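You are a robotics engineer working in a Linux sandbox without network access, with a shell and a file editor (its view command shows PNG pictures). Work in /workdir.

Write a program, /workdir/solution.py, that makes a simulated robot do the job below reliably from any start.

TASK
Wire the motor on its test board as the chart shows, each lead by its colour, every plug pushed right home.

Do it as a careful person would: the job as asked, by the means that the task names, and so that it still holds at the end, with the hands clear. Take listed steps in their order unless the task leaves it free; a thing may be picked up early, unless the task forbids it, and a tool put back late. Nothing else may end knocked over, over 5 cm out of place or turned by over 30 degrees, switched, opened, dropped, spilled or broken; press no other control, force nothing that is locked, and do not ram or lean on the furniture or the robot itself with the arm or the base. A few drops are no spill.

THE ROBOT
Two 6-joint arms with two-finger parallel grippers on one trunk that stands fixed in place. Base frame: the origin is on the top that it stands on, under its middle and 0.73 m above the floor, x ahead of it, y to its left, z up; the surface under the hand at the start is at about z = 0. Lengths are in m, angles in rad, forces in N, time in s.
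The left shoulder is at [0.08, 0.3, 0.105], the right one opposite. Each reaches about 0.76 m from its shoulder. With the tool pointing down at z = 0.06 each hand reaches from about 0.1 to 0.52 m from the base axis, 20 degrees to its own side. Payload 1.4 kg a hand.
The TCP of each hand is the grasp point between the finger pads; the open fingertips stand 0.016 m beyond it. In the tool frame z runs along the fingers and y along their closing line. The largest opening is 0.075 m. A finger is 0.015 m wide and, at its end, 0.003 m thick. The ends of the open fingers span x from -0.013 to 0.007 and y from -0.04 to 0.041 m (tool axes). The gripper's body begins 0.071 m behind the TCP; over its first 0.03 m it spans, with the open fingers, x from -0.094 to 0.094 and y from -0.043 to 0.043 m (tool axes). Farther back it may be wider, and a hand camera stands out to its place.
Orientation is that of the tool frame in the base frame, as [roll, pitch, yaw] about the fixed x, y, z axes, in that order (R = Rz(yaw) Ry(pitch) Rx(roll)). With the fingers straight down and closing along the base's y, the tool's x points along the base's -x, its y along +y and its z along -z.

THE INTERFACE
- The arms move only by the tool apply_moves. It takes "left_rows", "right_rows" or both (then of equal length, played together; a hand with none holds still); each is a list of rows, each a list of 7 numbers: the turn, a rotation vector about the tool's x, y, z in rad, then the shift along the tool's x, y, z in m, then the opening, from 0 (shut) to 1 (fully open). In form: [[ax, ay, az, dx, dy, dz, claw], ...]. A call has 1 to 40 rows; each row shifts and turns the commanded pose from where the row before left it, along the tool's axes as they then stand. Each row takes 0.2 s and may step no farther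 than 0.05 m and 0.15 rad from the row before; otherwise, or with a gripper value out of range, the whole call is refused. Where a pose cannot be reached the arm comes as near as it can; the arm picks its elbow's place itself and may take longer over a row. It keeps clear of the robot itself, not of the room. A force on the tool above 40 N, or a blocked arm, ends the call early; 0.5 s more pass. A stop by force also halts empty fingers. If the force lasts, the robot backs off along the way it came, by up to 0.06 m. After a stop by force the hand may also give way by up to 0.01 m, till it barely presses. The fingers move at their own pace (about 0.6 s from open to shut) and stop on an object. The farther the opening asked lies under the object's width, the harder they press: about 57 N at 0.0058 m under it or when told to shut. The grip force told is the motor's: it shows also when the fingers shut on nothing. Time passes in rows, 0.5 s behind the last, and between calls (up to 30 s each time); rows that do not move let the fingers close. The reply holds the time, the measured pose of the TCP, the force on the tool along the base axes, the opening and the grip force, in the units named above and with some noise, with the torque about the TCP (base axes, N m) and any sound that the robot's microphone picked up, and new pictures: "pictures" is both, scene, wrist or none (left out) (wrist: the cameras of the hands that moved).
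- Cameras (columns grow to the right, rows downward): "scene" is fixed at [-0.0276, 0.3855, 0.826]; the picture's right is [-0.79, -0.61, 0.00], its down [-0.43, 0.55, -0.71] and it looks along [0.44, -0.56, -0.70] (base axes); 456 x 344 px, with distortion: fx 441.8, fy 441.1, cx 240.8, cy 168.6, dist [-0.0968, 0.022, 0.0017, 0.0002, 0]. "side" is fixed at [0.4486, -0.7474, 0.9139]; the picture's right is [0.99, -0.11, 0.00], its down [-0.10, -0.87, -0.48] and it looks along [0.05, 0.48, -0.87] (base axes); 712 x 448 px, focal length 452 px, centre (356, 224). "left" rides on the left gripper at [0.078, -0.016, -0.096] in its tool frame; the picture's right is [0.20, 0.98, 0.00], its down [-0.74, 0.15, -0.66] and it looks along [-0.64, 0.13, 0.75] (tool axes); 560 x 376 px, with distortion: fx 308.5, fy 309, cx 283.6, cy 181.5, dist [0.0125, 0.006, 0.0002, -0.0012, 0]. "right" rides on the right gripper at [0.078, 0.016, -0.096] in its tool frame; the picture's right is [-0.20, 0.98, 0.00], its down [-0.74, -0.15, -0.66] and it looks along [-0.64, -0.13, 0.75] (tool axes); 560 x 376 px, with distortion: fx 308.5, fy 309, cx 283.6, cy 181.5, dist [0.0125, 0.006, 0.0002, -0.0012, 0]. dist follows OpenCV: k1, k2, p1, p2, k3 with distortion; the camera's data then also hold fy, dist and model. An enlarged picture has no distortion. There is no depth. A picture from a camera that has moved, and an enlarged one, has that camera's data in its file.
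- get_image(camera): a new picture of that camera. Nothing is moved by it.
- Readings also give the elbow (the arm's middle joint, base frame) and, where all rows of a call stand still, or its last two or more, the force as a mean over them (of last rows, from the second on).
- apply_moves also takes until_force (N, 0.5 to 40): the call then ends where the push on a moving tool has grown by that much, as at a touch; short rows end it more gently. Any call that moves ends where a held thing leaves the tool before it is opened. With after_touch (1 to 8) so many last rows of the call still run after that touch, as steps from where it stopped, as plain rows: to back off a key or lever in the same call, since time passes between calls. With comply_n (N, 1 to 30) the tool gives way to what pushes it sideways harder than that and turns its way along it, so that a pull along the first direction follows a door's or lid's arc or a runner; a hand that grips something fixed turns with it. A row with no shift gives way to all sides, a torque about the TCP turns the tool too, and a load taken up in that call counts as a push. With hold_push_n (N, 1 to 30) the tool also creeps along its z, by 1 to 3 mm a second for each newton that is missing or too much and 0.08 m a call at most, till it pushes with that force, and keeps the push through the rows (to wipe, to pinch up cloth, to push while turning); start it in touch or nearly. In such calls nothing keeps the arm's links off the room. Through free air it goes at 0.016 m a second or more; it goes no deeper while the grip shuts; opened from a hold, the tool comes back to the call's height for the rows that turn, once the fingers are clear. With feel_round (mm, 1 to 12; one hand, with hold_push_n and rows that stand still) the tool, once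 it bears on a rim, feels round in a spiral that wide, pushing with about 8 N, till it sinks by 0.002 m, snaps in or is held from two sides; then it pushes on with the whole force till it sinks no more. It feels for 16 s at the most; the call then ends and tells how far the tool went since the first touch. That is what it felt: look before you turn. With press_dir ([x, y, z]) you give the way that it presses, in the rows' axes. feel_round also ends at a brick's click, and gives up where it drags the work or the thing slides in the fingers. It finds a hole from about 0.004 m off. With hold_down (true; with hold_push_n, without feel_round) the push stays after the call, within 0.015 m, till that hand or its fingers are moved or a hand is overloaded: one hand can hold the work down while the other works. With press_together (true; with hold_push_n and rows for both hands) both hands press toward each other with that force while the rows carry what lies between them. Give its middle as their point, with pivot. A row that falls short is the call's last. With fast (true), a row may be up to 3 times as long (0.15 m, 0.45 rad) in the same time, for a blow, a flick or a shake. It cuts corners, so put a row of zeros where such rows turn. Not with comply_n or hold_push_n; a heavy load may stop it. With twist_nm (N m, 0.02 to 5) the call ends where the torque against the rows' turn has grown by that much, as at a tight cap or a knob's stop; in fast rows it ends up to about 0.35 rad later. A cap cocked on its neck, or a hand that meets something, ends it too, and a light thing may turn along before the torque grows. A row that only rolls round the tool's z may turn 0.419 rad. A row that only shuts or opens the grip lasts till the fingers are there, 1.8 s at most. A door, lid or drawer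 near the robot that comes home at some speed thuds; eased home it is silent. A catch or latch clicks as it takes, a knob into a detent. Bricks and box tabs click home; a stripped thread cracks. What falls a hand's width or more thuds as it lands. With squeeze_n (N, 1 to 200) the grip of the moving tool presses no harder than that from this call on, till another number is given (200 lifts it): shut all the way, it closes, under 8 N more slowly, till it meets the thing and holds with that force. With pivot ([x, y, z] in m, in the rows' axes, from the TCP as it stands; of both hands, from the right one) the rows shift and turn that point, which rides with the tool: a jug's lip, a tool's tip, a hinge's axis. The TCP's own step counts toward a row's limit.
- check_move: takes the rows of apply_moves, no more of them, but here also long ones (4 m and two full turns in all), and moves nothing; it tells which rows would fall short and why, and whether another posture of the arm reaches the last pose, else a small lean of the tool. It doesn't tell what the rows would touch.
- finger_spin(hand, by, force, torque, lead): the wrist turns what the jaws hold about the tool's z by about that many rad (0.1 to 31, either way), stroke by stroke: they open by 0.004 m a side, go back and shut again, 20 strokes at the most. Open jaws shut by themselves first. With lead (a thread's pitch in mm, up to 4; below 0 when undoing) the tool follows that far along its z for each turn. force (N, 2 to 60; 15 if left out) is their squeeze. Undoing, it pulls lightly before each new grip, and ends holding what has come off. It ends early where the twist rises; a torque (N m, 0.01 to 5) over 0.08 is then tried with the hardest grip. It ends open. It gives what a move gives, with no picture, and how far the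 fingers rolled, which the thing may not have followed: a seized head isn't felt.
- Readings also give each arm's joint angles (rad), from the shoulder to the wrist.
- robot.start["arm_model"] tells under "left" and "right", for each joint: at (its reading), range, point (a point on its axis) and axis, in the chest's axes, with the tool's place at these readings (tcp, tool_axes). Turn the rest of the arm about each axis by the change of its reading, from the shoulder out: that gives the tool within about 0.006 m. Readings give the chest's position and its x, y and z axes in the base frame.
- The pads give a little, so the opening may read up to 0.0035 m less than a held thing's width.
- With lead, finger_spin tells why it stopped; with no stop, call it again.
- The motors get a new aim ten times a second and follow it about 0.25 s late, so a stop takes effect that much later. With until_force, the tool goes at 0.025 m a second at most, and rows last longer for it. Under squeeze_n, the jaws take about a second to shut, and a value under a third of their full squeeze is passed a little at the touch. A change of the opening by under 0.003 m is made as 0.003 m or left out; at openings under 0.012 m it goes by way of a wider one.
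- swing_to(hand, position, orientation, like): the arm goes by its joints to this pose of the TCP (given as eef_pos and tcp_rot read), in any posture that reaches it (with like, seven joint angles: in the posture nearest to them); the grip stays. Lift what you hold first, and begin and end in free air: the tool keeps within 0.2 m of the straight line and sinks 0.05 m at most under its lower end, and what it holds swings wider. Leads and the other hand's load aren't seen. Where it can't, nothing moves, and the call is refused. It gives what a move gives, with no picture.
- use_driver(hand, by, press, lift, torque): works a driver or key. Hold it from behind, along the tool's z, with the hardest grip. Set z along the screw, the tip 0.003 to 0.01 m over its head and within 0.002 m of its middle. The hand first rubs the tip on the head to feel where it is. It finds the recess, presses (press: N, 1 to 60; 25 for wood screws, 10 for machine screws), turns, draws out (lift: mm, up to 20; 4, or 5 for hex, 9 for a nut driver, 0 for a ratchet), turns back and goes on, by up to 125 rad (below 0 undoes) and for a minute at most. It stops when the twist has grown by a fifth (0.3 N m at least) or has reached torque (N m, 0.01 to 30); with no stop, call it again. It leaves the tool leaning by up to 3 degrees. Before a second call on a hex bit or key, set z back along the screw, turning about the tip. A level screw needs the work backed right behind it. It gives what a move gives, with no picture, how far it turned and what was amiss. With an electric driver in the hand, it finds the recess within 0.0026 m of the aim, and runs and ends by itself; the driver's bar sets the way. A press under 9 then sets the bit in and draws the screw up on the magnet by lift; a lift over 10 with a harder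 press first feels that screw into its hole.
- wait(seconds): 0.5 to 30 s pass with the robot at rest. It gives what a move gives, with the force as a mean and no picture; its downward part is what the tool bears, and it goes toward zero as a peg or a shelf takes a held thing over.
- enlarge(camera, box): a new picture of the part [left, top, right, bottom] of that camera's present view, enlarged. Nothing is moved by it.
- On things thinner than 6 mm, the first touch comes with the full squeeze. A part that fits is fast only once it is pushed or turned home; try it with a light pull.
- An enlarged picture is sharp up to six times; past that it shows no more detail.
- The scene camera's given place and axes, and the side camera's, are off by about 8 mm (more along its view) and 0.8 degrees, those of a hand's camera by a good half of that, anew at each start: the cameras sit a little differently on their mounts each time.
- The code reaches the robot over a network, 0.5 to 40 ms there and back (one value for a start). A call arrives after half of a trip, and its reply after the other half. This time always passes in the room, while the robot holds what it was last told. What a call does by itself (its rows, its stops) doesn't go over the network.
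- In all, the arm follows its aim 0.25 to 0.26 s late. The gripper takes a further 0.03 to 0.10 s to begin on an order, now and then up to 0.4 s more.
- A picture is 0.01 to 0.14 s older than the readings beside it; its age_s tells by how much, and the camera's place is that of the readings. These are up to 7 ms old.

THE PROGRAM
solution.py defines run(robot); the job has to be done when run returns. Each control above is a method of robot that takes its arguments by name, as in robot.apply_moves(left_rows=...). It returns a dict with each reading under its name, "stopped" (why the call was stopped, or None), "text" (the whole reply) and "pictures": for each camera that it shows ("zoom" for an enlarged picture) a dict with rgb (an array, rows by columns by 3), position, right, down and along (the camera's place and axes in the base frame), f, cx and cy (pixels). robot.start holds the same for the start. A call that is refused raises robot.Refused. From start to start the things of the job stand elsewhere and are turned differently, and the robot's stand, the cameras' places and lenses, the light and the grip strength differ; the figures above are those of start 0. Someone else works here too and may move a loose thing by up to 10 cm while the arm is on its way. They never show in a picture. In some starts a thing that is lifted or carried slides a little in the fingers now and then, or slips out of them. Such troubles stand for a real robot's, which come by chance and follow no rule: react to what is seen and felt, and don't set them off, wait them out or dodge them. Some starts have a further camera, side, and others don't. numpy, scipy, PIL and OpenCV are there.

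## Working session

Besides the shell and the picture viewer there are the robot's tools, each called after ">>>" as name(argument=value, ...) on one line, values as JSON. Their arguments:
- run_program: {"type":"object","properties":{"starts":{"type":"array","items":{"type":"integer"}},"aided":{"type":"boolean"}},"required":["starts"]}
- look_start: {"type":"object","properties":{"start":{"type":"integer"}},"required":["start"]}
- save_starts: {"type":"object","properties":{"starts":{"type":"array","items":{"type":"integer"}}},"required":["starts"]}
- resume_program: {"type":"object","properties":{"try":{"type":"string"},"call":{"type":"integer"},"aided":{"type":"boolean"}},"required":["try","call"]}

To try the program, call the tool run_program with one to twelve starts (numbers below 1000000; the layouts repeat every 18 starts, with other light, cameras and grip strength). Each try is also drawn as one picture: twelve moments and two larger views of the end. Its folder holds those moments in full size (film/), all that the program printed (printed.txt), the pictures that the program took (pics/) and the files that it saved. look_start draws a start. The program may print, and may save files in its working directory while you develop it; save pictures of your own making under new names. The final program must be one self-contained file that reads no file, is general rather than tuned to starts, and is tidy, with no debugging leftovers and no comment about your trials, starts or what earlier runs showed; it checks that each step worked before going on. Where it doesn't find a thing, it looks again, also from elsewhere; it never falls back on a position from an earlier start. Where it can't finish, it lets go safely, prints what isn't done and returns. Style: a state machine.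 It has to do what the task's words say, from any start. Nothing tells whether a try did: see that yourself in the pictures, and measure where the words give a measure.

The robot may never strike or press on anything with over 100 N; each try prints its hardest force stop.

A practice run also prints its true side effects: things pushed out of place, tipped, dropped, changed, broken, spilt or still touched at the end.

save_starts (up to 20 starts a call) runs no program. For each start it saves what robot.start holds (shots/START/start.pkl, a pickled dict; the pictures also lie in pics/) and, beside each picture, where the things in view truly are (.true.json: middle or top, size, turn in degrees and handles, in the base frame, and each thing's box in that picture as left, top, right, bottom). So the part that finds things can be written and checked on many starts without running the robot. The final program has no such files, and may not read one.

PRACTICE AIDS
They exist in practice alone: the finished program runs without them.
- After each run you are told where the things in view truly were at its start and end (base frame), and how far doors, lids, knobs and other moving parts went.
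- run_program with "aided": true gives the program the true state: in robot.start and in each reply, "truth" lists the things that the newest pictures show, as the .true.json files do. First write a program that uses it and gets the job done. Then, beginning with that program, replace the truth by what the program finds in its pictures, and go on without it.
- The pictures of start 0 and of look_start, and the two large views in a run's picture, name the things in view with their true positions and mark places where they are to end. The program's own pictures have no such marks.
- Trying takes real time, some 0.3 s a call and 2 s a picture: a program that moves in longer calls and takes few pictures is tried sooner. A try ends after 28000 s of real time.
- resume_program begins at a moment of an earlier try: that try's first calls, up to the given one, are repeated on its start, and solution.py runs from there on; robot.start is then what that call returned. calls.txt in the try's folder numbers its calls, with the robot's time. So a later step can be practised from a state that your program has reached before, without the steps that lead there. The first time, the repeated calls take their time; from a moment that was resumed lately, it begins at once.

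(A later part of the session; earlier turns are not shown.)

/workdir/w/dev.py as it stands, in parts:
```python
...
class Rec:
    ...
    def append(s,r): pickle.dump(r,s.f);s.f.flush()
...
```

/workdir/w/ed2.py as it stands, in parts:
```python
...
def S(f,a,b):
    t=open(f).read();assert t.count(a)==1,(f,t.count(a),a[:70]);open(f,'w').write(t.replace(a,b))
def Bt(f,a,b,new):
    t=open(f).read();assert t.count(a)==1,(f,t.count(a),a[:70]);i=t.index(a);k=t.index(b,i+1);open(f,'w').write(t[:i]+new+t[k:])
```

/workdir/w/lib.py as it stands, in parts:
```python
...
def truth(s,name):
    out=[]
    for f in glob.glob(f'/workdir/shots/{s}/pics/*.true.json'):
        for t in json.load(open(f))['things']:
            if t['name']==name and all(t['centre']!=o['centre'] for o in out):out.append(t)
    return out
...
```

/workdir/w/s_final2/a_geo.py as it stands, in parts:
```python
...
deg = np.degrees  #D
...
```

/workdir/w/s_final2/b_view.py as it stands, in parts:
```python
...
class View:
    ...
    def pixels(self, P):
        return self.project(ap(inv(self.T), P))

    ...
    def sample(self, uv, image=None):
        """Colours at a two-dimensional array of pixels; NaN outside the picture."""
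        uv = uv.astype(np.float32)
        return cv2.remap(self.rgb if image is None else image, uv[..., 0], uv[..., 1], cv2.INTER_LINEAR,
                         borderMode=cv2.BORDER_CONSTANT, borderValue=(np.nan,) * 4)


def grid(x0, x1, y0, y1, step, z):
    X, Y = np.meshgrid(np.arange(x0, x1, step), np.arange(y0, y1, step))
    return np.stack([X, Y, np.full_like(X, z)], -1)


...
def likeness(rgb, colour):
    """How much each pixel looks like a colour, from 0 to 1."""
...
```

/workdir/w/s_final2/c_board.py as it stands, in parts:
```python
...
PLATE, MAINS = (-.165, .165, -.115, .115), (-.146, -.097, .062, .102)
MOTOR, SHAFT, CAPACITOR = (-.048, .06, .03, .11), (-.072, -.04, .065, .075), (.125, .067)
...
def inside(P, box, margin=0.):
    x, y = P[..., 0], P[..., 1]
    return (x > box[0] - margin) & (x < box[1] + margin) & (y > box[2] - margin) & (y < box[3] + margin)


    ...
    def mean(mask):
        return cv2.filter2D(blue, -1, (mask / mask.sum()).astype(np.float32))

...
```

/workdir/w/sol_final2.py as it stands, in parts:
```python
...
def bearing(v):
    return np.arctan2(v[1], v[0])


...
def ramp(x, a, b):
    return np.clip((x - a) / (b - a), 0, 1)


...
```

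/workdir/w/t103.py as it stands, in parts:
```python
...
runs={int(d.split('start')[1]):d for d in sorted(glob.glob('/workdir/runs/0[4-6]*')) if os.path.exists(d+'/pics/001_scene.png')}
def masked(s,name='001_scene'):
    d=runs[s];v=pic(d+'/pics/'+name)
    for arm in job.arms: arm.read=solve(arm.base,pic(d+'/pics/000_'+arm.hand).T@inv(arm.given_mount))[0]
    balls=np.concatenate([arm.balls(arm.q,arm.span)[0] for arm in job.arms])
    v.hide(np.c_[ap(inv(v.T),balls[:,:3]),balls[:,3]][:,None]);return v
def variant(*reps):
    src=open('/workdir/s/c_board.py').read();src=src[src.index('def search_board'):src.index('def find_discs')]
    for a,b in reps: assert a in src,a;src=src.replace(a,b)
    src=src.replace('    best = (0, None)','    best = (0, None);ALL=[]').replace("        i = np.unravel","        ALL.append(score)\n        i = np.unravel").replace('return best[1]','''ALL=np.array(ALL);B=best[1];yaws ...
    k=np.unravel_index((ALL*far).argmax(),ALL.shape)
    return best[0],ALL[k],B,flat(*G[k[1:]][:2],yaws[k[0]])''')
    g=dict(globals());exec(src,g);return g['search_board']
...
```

View /workdir/w/a.png

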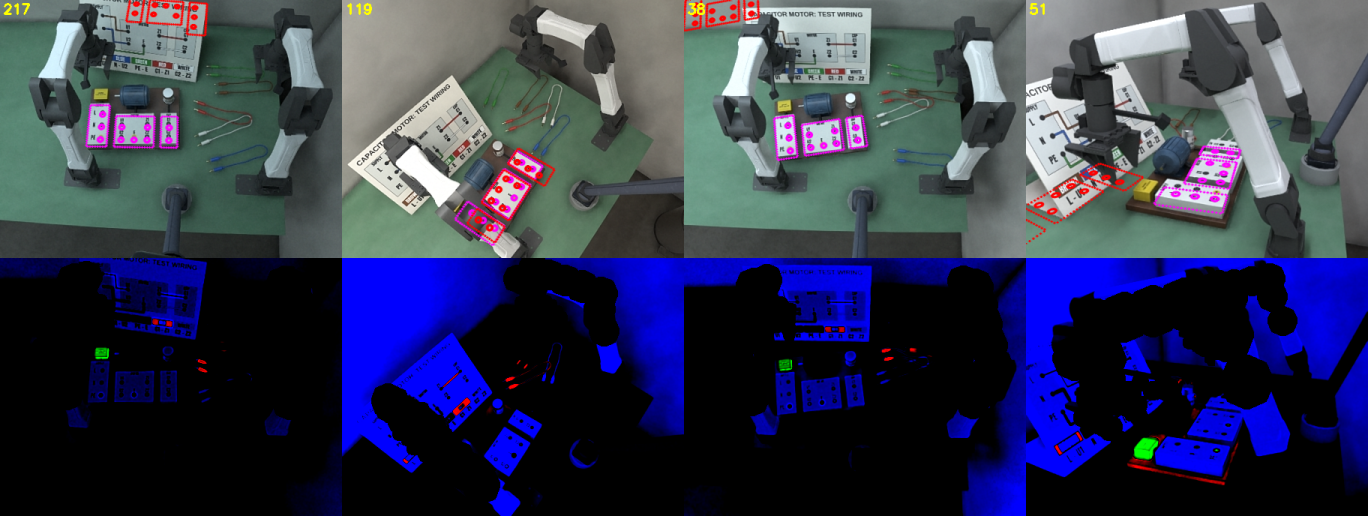

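```bash
cd /workdir; cat > w/e.py <<'EOF'
from ed2 import *
C='../s/c_board.py'
S(C,'''from its white blocks, yellow box and dark plate;''','''from its white blocks, yellow box, blue motor and dark plate;''')
Bt(C,'''    top = view.sample(view.pixels(G), cv2.GaussianBlur(view.rgb, (0, 0), .7))''','''    T = grid(-.22''','''    top = np.nan_to_num(view.sample(view.pixels(G), cv2.GaussianBlur(view.rgb, (0, 0), .7)))
    level = view.whole.min(-1)
    top *= DAYLIGHT / view.whole[level >= np.percentile(level, 96)].mean(0)
    maps = [likeness(top, 'white') * ramp(top.min(-1), 70, 130), *(likeness(top, name) for name in ('yellow', 'motor', 'wood'))]
''')
Bt(C,'''        box, plate = inside(P, MAINS)''','''        score = sum(''','''        box, motor, plate = inside(P, MAINS), inside(P, MOTOR), inside(P, PLATE) & ~blocks
        blocks, rim, box, motor, plate = (mask / mask.sum() for mask in (blocks, rim, box, motor, plate))
        masks = blocks - rim, .4 * box, .5 * (motor - blocks), .6 * (plate - blocks)
''')
V='../s/b_view.py'
S(V,'''wood=(-25, 22, .2, .35))
''','''wood=(-25, 22, .2, .35), motor=(135, 18, .18, .3))
DAYLIGHT = np.array([224, 220, 207])  # white, as these tints take it
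''')
EOF
cd w; python3 e.py; cat > t104.py <<'EOF'
from t103 import *
sb=variant();rows=[];ims=[]
part=int(sys.argv[1])
TR={}
for s in range(18):
    t=truth(s,'motor test board');
    if t:TR[s]=t[0]
for s in sorted(runs)[part::2]:
    for name in ('001_scene','000_side'):
        if not os.path.exists(runs[s]+f'/pics/{name}.png') or name=='000_side' and (s%3 or s<40):continue
        v=masked(s,name);a=sb(v);t=TR.get(s%18)
        rows.append((s,name=='000_side',a[0],a[1],a[0]-a[1],1000*np.linalg.norm(a[2][:2,3]-t['centre'][:2]) if t else -1,deg(bearing(a[2][:,0]))))
rows=np.array(rows);print(len(rows));print(rows[np.argsort(rows[:,4])[:6]].round(2));print(rows[np.argsort(-rows[:,5])[:5]].round(2));print(np.percentile(rows[:,2:6],[0,10,50,90],axis=0).round(2))
EOF
(OMP_NUM_THREADS=1 python3 t104.py 0 > o0.txt 2>&1 & OMP_NUM_THREADS=1 python3 t104.py 1 > o1.txt 2>&1; wait); cat o0.txt o1.txt
```

```text
55
[[207.     1.     0.45   0.44   0.01 933.29  88.  ]
 [ 48.     1.     0.41   0.37   0.04 401.4   92.  ]
 [ 42.     1.     1.16   0.88   0.27  -1.   -92.  ]
 [119.     0.     0.87   0.58   0.29  -1.   -84.  ]
 [ 40.     0.     1.03   0.69   0.34  -1.   -92.  ]
 [201.     1.     1.06   0.59   0.48  29.61 -44.  ]]
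[[207.     1.     0.45   0.44   0.01 933.29  88.  ]
 [ 48.     1.     0.41   0.37   0.04 401.4   92.  ]
 [201.     1.     1.06   0.59   0.48  29.61 -44.  ]
 [ 12.     0.     1.18   0.67   0.51  25.81 -92.  ]
 [ 30.     0.     1.3    0.67   0.62  21.95 -92.  ]]
[[ 0.41  0.37  0.01 -1.  ]
 [ 1.17  0.59  0.48 -1.  ]
 [ 1.42  0.67  0.76  5.66]
 [ 1.6   0.73  0.92 20.19]]
57
[[210.     1.     0.48   0.47   0.01 258.32  92.  ]
 [ 45.     1.     0.48   0.44   0.05 267.06  88.  ]
 [125.     0.     0.7    0.46   0.24  -1.   -84.  ]
 [ 65.     0.     0.82   0.57   0.25  -1.   -84.  ]
 [204.     1.     1.03   0.67   0.36  -1.   -92.  ]
 [216.     1.     1.23   0.82   0.41  24.7  -44.  ]]
[[ 45.     1.     0.48   0.44   0.05 267.06  88.  ]
 [210.     1.     0.48   0.47   0.01 258.32  92.  ]
 [ 51.     0.     1.35   0.88   0.47  36.88 -84.  ]
 [ 45.     0.     1.27   0.67   0.6   35.   -84.  ]
 [234.     0.     1.56   0.67   0.9   25.5  -48.  ]]
[[ 0.48  0.44  0.01 -1.  ]
 [ 1.19  0.55  0.45 -1.  ]
 [ 1.39  0.67  0.75  8.25]
 [ 1.57  0.73  0.89 24.4 ]]
```

```bash
cd /workdir; cat w/final.sh; grep -n "search_board" -A70 s/c_board.py | head -150; wc -l s/*
```

```text
#!/bin/bash
cd /workdir; cat s/*.py | grep -v '#D$' > solution.py
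19:def search_board(view, step=.004):
20-    """The board's rough pose from its white blocks, yellow box, blue motor and dark plate; None if nothing matches."""
21-    G = grid(-.15, .95, -.8, .8, step, TOP)
22-    top = np.nan_to_num(view.sample(view.pixels(G), cv2.GaussianBlur(view.rgb, (0, 0), .7)))
23-    level = view.whole.min(-1)
24-    top *= DAYLIGHT / view.whole[level >= np.percentile(level, 96)].mean(0)
25-    maps = [likeness(top, 'white') * ramp(top.min(-1), 70, 130), *(likeness(top, name) for name in ('yellow', 'motor', 'wood'))]
26-    T = grid(-.22, .2201, -.22, .2201, step, 0)
27-    best = (0, None)
28-    for yaw in rad(np.arange(0, 360, 4)):
29-        P = T @ rotv(UP * yaw)
30-        blocks = sum(inside(P, b) for b in BLOCKS) > 0
31-        rim = ~blocks & (sum(inside(P, b, .03) for b in BLOCKS) > 0)
32-        box, motor, plate = inside(P, MAINS), inside(P, MOTOR), inside(P, PLATE) & ~blocks
33-        blocks, rim, box, motor, plate = (mask / mask.sum() for mask in (blocks, rim, box, motor, plate))
34-        masks = blocks - rim, .4 * box, .5 * (motor - blocks), .6 * (plate - blocks)
35-        score = sum(cv2.filter2D(m, -1, k.astype(np.float32), borderType=cv2.BORDER_CONSTANT) for m, k in zip(maps, masks))
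36-        i = np.unravel_index(score.argmax(), score.shape)
37-        if score[i] > best[0]:
38-            best = (score[i], flat(*G[i][:2], yaw))
39-    return best[1]
40-
41-
42-def find_discs(view, CB, step=.0015):
43-    """Socket discs (dark in blue on a white block) near the board as expected, in the board's plane."""
44-    G = grid(-.24, .24, -.2, .12, step, TOP)
45-    top = view.sample(view.project(ap(CB, G)))
46-    blue = np.nan_to_num(top[..., 2])
47-    K = grid(-.012, .0121, -.012, .0121, step, 0)
48-    r, angle = np.hypot(K[..., 0], K[..., 1]), np.arctan2(K[..., 1], K[..., 0])
49-
50-    def mean(mask):
51-        return cv2.filter2D(blue, -1, (mask / mask.sum()).astype(np.float32))
52-
53-    sectors = [np.cos(angle - k * np.pi / 3) > .86 for k in range(6)]
54-    within = np.max([mean((r > .003) & (r < .0062) & s) for s in sectors], 0)
55-    around = np.sort([mean((r > .0095) & (r < .012) & s) for s in sectors], 0)[1]
56-    score = cv2.GaussianBlur((around - within) / (around + within + 20), (0, 0), 1.)
57-    peaks = (score == ndi.maximum_filter(score, 11)) & (score > .14)
58-    order = np.argsort(-score[peaks])[:16]
59-    return G[peaks][order], cv2.blur(likeness(top, 'yellow'), (7, 7))[peaks][order] > .3
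60-
61-
62-def match_discs(view, CB, slack):
63-    """Correct the board's pose before the camera by the discs seen; `slack` is how far off it may be."""
64-    found, yellow = find_discs(view, CB)
65-    seen, holes = found[:, :2] @ [1, 1j], HOLES[:, :2] @ [1, 1j]
66-    alike = np.array([name in ('PE', 'E') for name in SOCKETS])[:, None] == yellow
67-    pairs, best = np.argwhere(alike), (2.2, None)
68-    for n, (a, i) in enumerate(pairs):
69-        for b, j in pairs[n + 1:]:
70-            if a == b or i == j or abs(seen[i] - holes[a]) > 1.5 * slack:
71-                continue
72-            turn = (seen[j] - seen[i]) / (holes[b] - holes[a])
73-            if abs(turn - 1) > 4 * slack:
74-                continue
75-            miss = np.where(alike, np.abs((seen[i] + turn * (holes - holes[a]))[:, None] - seen), 1)
76-            score = np.clip(1 - (miss.min(1) / .012) ** 2, 0, 1).sum() - .5 * (abs(seen[i] - holes[a]) / slack) ** 2
77-            if score > best[0]:
78-                best = (score, miss)
79-    if best[1] is None:
80-        return None
81-    used = best[1].min(1) < .012
82-    rays = unit(ap(CB, found[best[1].argmin(1)[used]]))
83-
84-    def misses(x):
85-        P = ap(twist(x) @ CB, HOLES[used])
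86-        return np.r_[np.cross(rays, P).ravel() / .001, x / (slack * np.array([.4, .4, .4, 1.6, 1.6, 1.6]))]
87-
88-    return twist(least_squares(misses, np.zeros(6), loss='soft_l1', x_scale=.01).x) @ CB
89-
   128 s/a_geo.py
    76 s/b_view.py
   148 s/c_board.py
    61 s/d_room.py
   336 s/e_arm.py
   107 s/f_calib.py
   254 s/g_plugs.py
   191 s/h_plans.py
   902 s/i_job.py
  2203 total
```

```bash
cd /workdir; cat s/i_job.py | sed -n 1,330p
```

```text
# ------------------------------------------------------------------ the job
HOIST, TRAILING = .54, .23  # the height at which a lead hangs free, and how far from the socket its other plug is to lie
PROUD = .0015  # a plug that stands out of its socket by more than this is pressed again
SURE = 1.48  # the score from which a loose plug needs no second look
ROUND, ROUNDS, PATIENCE = 8, 3, 50  # attempts on a lead before the others get a turn, turns of a lead, troubles in all
IN_HAND = np.array([.012, 0, .022])
PARKED = np.array([(.6, -.55, .35, 1., 0, 0), (.3, -.7, .35, 1.2, 0, 0), (.15, -.85, .35, 1.25, 0, 0)])


class Job:
    """The state machine. Each state is a method that returns the next one, or raises Trouble."""

    def __init__(self, robot):
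        self.robot = robot
        self.arms = [Arm(robot, hand) for hand in ('left', 'right')]
        self.arm = self.worker = None  # the arm that moves now, and the one nearer to the board
        self.B = self.C = self.wiring = None  # the poses of board and chart, and each colour's two sockets
        self.calibrated, self.views = [], []
        self.loose = {colour: [] for colour in COLOURS}
        self.seated, self.proud = {}, set()  # the colour in each socket, and the sockets whose plug is not right home

        # the plug in work
        self.colour = self.socket = self.anchor = None  # the anchor is the lead's other end, once that is plugged in
        self.plug = self.grasp = self.held = None  # `plug` is in the base's axes, `held` in the tool's
        self.held_views, self.upright, self.landed = [], False, None
        self.bearing = self.mouth = self.up = self.goal = None

        # the attempts made so far in this job, so that the next one differs and they come to an end
        self.eyes, self.failed = [], []
        self.paid_out, self.jammed = {colour: [] for colour in COLOURS}, {name: [] for name in SOCKETS}
        self.tries, self.looks, self.presses = dict.fromkeys(COLOURS, 0), dict.fromkeys(SOCKETS, 0), dict.fromkeys(SOCKETS, 0)
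        self.troubles, self.setbacks, self.misses, self.shaken = 0, 0, 0, False

        self.cameras = [name for name in ('scene', 'side') if name in robot.start['pictures']]
        self.fixtures = trunk_solids() + [cube(robot.start['pictures'][name]['position'], .07) for name in self.cameras]

    # ---- what stands in the room
    def other(self):
        return self.arms[self.arm is self.arms[0]]

    def standing(self):
        return [post(self.B, SOCKETS[name], BODY_RADIUS, .09) for name in self.seated if name != self.socket]

    def cables(self, height=.16):
        """Where the cables of the seated plugs may be; the loop of a whole lead falls toward the motor."""
        zones = []
        for colour in COLOURS:
            ends = np.array([SOCKETS[name] for name in self.seated if self.seated[name] == colour])
            if len(ends):
                (x0, y0), (x1, y1) = ends.min(0), ends.max(0)
                zones.append(solid(self.B, (x0, x1, y0, .07 if len(ends) > 1 else y1), height, rounding=.008))
        return np.reshape(zones, (-1, 16))

    def solids(self, cables=0., arm=None):
        """What the moving arm must keep clear of, with cables up to a height; or the `arm`, once the other has made way."""
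        other = self.arms[(arm or self.arm) is self.arms[0]]
        chart = [solid(self.B, (-.28, .28, .125, .45), .28)] if self.C is None else chart_solids(self.C)
        limbs = [] if other is self.arm else [cube(ball[:3], ball[3]) for ball in other.balls(other.q, FULL_GAP)[0][::-2]]
        return np.array([*self.fixtures, post(np.eye(4), other.base, BASE_RADIUS, BASE_TOP), *board_solids(self.B), *chart,
                         *limbs, *self.standing(), *(self.cables(cables) if cables else [])])

    def clutter(self):
        """The solids together with the loose plugs."""
        return np.array([*self.solids(), *(plug_solid(plug) for plugs in self.loose.values() for plug in plugs)])

    def hole(self, name):
        return ap(self.B, [*SOCKETS[name], TOP])

    def farness(self, name):
        """How far a socket lies toward the end of the board that is away from the working arm, where plugs are best reared."""
        return -np.sign(ap(inv(self.B), self.worker.base)[0]) * SOCKETS[name][0]

    def cramped(self, name):
        return np.linalg.norm((self.hole(name) - self.worker.base)[:2]) < .16

    def ends(self, colour):
        return sorted(self.wiring[colour], key=self.farness, reverse=True)

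    def leads(self):
        """The leads in their turn: those at the far end last, and at each end the back row first, before a loop is in its way."""
        return sorted(self.wiring, key=lambda colour: (sum(map(self.farness, self.wiring[colour])) > 0,
                                                       -sum(SOCKETS[name][1] for name in self.wiring[colour])))

    def plugging(self, arm, held, name):
        return plan_plugging(arm, held, self.hole(name), self.solids(arm=arm), self.cables(), self.jammed[name])

    def best_hold(self, *names):
        """The arm and the hold on a plug that suit these sockets best."""
        def cost(arm, angle):
            costs = [sum(self.plugging(arm, held_plug(angle + slip), name)[0] for name in names) for slip in rad([0, -2, 4, 8])]
            mean = (costs[0] + np.minimum(costs[1:], 5 * len(names)).sum()) / 4
            return mean + 3 * abs(angle - WORK_ANGLE) + 6 * (arm is not self.worker)

        options = [(cost(arm, angle), arm, angle) for arm in self.arms for angle in rad(np.arange(-3, 48, 4))]
        least, arm, angle = min(options, key=lambda option: option[0])
        P('  hold', names, arm.hand, round(deg(angle)), round(least, 2))  #D
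        if least == np.inf:
            raise Trouble(f'no hand reaches {" and ".join(names)}')
        return arm, held_plug(angle)

    # ---- moving
    def travel(self, q, floor=.02, pace=1., rest=3):
        """Go to joint angles by a clear way. A plug whose lead is fast at its other end stays within the cable's reach."""
        if q is None:
            raise Trouble('a place is out of reach')
        arm, leash = self.arm, (self.anchor, LEAD_REACH) if self.held and self.anchor is not None else None
        arm.follow(arm.route(q, self.solids(.14), floor=floor, leash=leash), pace=pace, rest=rest)

    def swing_over(self, goal):
        """Carry a plug over the fast end of its lead in a wide arc, which draws the cable up and out of the board's gaps."""
        arm, start = self.arm, self.arm.T[:3, 3]
        if self.anchor is None or np.linalg.norm((goal - start)[:2]) < .16:
            return
        if not self.upright:
            start = self.anchor + (LEAD_REACH - .01) * unit((start - self.anchor) * [1, 1, 0])
            start[0] = max(start[0], .12)
        for t in (0, .15, .4, .7):
            stops = (self.over(start + t * (goal - start), height) for height in np.arange(.38, .09, -.02))
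            reach = LEAD_REACH - .008 * (t == 0)
            q = next((q for q in stops if q is not None and np.linalg.norm(arm.pose(q)[:3, 3] - self.anchor) < reach), None)
            if q is not None and arm.room(q, self.solids(.14)) > .01:
                self.travel(q, pace=.7, rest=0)

    def drape(self):
        """Come to a socket near the arm's base from the motor's side, so that the loop falls that way and not on the base."""
        if self.anchor is not None and self.cramped(self.socket):
            self.travel(self.over((self.hole(self.socket) + self.anchor) / 2 + .12 * self.B[:3, 1], .22), pace=.5)
            film(self)  #D

    def come_over(self, T):
        """Go above the pose T, as high over the cables as the arm can reach."""
        out = unit((T[:3, 3] - self.arm.base) * [1, 1, 0])
        poses = [shifted(T, height * UP + away * out) for height in (.085, .06, .04, .02) for away in (0, .02, -.02)]
        self.travel(next((q for q in map(self.arm.reach, poses) if q is not None), None), floor=.04, pace=.7)

    def shift(self, by, pace=.5, rest=3):
        self.arm.follow(self.arm.line(shifted(self.arm.T, by)), pace=pace, rest=rest)

    def over(self, at, height):
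        """Joint angles that have the hand over a place, leaning no more than it must."""
        out = (at - self.arm.base) * [1, 1, 0]
        at = self.arm.base + unit(out) * np.clip(np.linalg.norm(out), .2 + .2 * height, .62 - .2 * height) + height * UP
        return self.arm.lean(frame(attitude(bearing(-out), 0), at))

    def hold(self, plug):
        self.held = plug
        self.arm.load = np.zeros((0, 4)) if plug is None else plug_balls(plug)

    def grips(self):
        return self.arm.gap == 0 and .008 < self.arm.span < .0135

    def let_go(self):
        self.arm.grip(OPEN_TO_PASS)
        self.hold(None)
        self.shift(.05 * unit(3 * UP - self.arm.T[:3, 2]))

    def park(self):
        """Draw the arm in and turn it to its own side; less far if that is toward the walls behind the table."""
        arm = self.arm
        walls = np.array([solid(self.B, (-2, 2, .36, 2), 2.), solid(self.B, (.76, 2, -2, 2), 2.)])
        places = PARKED * [np.sign(arm.base[1]), 1, 1, 1, 1, 1]
        q = next((q for q in places if arm.room(q, walls) > .02), places[-1])
        self.travel(np.r_[arm.q[0], q[1:]], rest=0)
        self.travel(q)

    def use(self, arm):
        """Make this the moving arm, after the other one has been put out of its way."""
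        if arm is not self.arm:
            self.arm = self.arms[arm is self.arms[0]]
            self.park()
            self.arm = arm
        if arm not in self.calibrated:
            self.calibrate()

    # ---- seeing
    def screens(self):
        return board_solids(self.B) + chart_solids(self.C)

    def face(self, sight):
        """Bring the hand's camera where it has the best sight, from elsewhere than lately; tells whether that could be done."""
        self.arm.gap = .015
        q = sight.vantage(self.arm, self.solids(.16), self.eyes)
        if q is not None:
            self.eyes.append(ap(self.arm.pose(q), self.arm.mount[:3, 3]))
            self.travel(q, floor=.06)
        return q is not None

    def calibrate(self):
        """Look at the board from many sides, and learn from that how the arm's readings err."""
        arm, start, rng, sights, views = self.arm, self.B, np.random.default_rng(0), [], []
        arm.gap = FULL_GAP
        while len(sights) < 8:
            if len(views) > 24:
                raise Trouble('the board is not seen well enough')
            solids, wary, options = self.solids(.16), len(sights) < 2, []
            for _ in range(600):
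                target = ap(self.B, [rng.uniform(-.1, .12), rng.uniform(-.1, -.03), TOP])
                q = arm.reach(camera_pose(arm, target, bearing(arm.base - target) + rng.uniform(-1.7, 1.7), rng.uniform(0, .7),
                                          rng.uniform(.28 if wary else .19, .42)), .1)
                if q is not None and arm.room(q, solids, floor=.08) > (.03 if wary else .02):
                    novelty = min([np.linalg.norm((q - read) * [2, 1, 1, 1, 2, 1]) for read, _ in views] + [9])
                    options.append((novelty - .4 * np.linalg.norm(q - arm.q), q))
            if not options:
                raise Trouble('no place to look at the board from')
            arm.follow(arm.route(max(options, key=lambda option: option[0])[1], solids, .03 if wary else .015, .06), rest=4)
            view = arm.look()
            views.append((arm.read, view))
            CB = match_discs(view, inv(view.T) @ self.B, .06 if len(sights) < 3 else .025)
            if CB is not None:
                CB, covariance, rims = fit_edges(view, CB, .01)
                if (rims > .6).sum() >= 3:
                    sights.append((arm.read, view, CB, covariance))
                    self.B = calibrate(arm, sights, start, .002 if self.calibrated else .015)
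        P('cal', arm.hand, len(views), 0, 0, deg(arm.offset), self.B[:2, 3], deg(bearing(self.B[:, 0])))  #D
        for read, view in views:
            view.T = arm.pose(read + arm.error(read + arm.offset)) @ arm.mount
            self.views.append(view)
        if self.calibrated:
            self.B = start
        self.calibrated.append(arm)

    def survey(self):
        """Bring the places of the loose plugs up to date from a new picture; returns those of the lead in work that it shows."""
        view, seen = self.arm.look(), {}
        supports, screens = np.array(board_solids(self.B)), np.array(chart_solids(self.C)[:1] + self.standing())
        for colour, known in self.loose.items():
            count = 2 - list(self.seated.values()).count(colour)
            found = find_loose(view, colour, supports, screens) if count else []
            seen[colour] = [plug for plug in found if plug.score > 1.2][:count]
            hidden = [plug for plug in known if np.isnan(view.sample(view.pixels(plug.at(np.array([[0, MIDDLE]]))))).any()
                      and all(np.linalg.norm(plug.tip - other.tip) > .015 for other in seen[colour])]
            self.loose[colour] = (seen[colour] + hidden)[:count]
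        import sys; keep(sys._getframe(1).f_code.co_name.replace('refine', 'near'), self, loose={c: [(p.tip, p.axis, p.score) for p in ps] for c, ps in seen.items()})  #D
        return seen[self.colour]

    def refine(self, within):
        """Find the chosen plug again, now from close by and `within` a distance of its place; None if it is not seen."""
        def moved(plug):
            return np.linalg.norm(plug.at(MIDDLE) - self.plug.at(MIDDLE))

        seen = min((plug for plug in self.survey() if moved(plug) < within), key=moved, default=None)
        likely = seen and (seen.score > SURE or seen.axis @ self.plug.axis > .7 and moved(seen) < .02)
        for rough in filter(None, (seen, self.plug) if likely else (self.plug, seen)):
            at = ap(inv(self.arm.T), rough.at(.027))
            fit = self.arm.sees(at) and fit_loose(self.arm.look(at, .11), self.colour, rough)
            P('  lying', rough is seen, (rough.at(MIDDLE) - self.plug.at(MIDDLE)) * 1000, round(deg(wrap(bearing(rough.axis) - bearing(self.plug.axis)))), round(rough.score, 2), 'fit', *([(fit.at(MIDDLE) - rough.at(MIDDLE)) * 1000, deg([wrap(bearing(fit.axis) - bearing(rough.axis)), fit.axis[2]]), round(fit.score, 2)] if fit else [None]))  #D
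            keep('lying', self, rough=(rough.tip, rough.axis), fit=((fit or rough).tip, (fit or rough).axis))  #D
            if fit:
                return fit
        return seen if likely and seen.score > 1.6 - .1 * self.setbacks else None

    def look_in_hand(self):
        if not self.grips():
            raise Trouble('the plug is gone from the fingers')
        return self.arm.look(IN_HAND, .1)

    def measure_held(self, *views):
        """Find the plug between the fingers; the views since it last moved there count together."""
        mount = self.arm.mount
        plug = find_held(views, mount, self.colour, self.held, rad(np.arange(-15, 26, 5)))
        P('  held', plug.tip * 1000, deg([grip_angle(plug), plug.axis[1]]), round(plug.score, 2)); keep('held', self, held=(plug.tip, plug.axis), before=(self.held.tip, self.held.axis), views=[slim(v) for v in views[:-1]])  #D
        joint = self.held_views and find_held([*self.held_views[:2], *views], mount, self.colour, self.held, [])
        if joint: P('  joint', joint.tip * 1000, deg([grip_angle(joint), joint.axis[1]]), round(joint.score, 2))  #D
        if joint and joint.score > plug.score - .08:
            plug, self.held_views = joint, [*self.held_views, *views]
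        else:
            self.held_views = list(views)
        if plug.score < np.interp(grip_angle(plug), rad([0, 15]), [.5, .6]):
            raise Trouble('the plug in the hand is not seen')
        self.hold(plug)

    def board_here(self, least=.9):
        """The board's pose as the hand's camera has it now, and how much of each socket's rim is seen."""
        view = self.arm.look()
        CB, _, rims = fit_edges(view, inv(view.T) @ self.B, .004)
        if (rims > .6).sum() < 2:
            moved = match_discs(view, inv(view.T) @ self.B, .02)
            if moved is not None:
                CB, _, rims = max((CB, _, rims), fit_edges(view, moved, .004), key=lambda fit: fit[2].sum())
        keep('board', self, CB=CB)  #D
        if rims[rims > .25].sum() < least:
            raise Trouble('the sockets are not seen')
        P('  board', (ap(view.T @ CB, [*SOCKETS[self.socket or 'E'], TOP]) - self.hole(self.socket or 'E')) * 1000, deg(logr((view.T @ CB @ inv(self.B))[:3, :3])), ' '.join(f'{r * 10:.0f}' for r in rims))  #D
        return view.T @ CB, dict(zip(SOCKETS, rims))

    def standing_out(self, board, name):
        """How far the plug in a socket stands out of it; None if that is not to be seen from here."""
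        home = Plug(ap(board, [*SOCKETS[name], TOP - PIN_LENGTH]), -board[:3, 2])
        at = ap(inv(self.arm.T), home.at(MIDDLE))
        if not self.arm.sees(at):
            return None
        out, score = fit_standing(self.arm.look(at), self.seated[name], home)
        P('  out', name, round(out * 1000, 1), round(score, 2)); keep('seated', self, home=(home.tip, home.axis), fit=(home.at(out), home.axis), name=name)  #D
        return out if score > .45 else None

    # ---- the states: getting ready
    def find_board(self):
        """Find the board in a fixed camera's picture, and calibrate the nearer arm on it. An arm that has moved makes way."""
        if self.arm is not None:
            self.park()
        camera = self.cameras[self.setbacks % len(self.cameras)]
        view = View(self.robot.get_image(camera=camera)['pictures'][camera])
        balls = np.concatenate([arm.balls(arm.q, arm.span)[0] for arm in self.arms])
        view.hide(np.c_[ap(inv(view.T), balls[:, :3]), balls[:, 3]][:, None])
        B = search_board(view)
        if B is None:
            raise Trouble('the board is not seen')
        self.B, self.worker = B, min(self.arms, key=lambda arm: np.linalg.norm(arm.base - B[:3, 3]))
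        self.use(self.worker)
        return self.read_chart

    def read_chart(self):
        """Find the chart in the pictures taken so far, and look at it till its lines are plain."""
        self.C, views = search_chart(self.views, self.B), []
        for _ in range(6):
            face = self.C @ CHART_FACE
            drawing = ap(face, grid(-.18, .19, .08, .25, .04, .01).reshape(-1, 3))
            self.face(Sight(drawing, board_solids(self.B), .36, 0, face[:3, 2]))
            views.append(self.arm.look())
            self.C = search_chart(self.views + views, self.B)
            self.wiring = read_chart(views[-3:], self.C) or read_chart(self.views + views, self.C)
            P('chart', 0, ap(self.C, [0, .0965, 0]), deg(bearing(self.C[:, 0])), self.wiring, read_chart(views, self.C) is not None)  #D
            REC.append(dict(tag='chart', views=[slim(v) for v in views], B=self.B))  #D
            if self.wiring:
                self.setbacks = 0
                return self.choose
        raise Trouble('the chart is not read')
```

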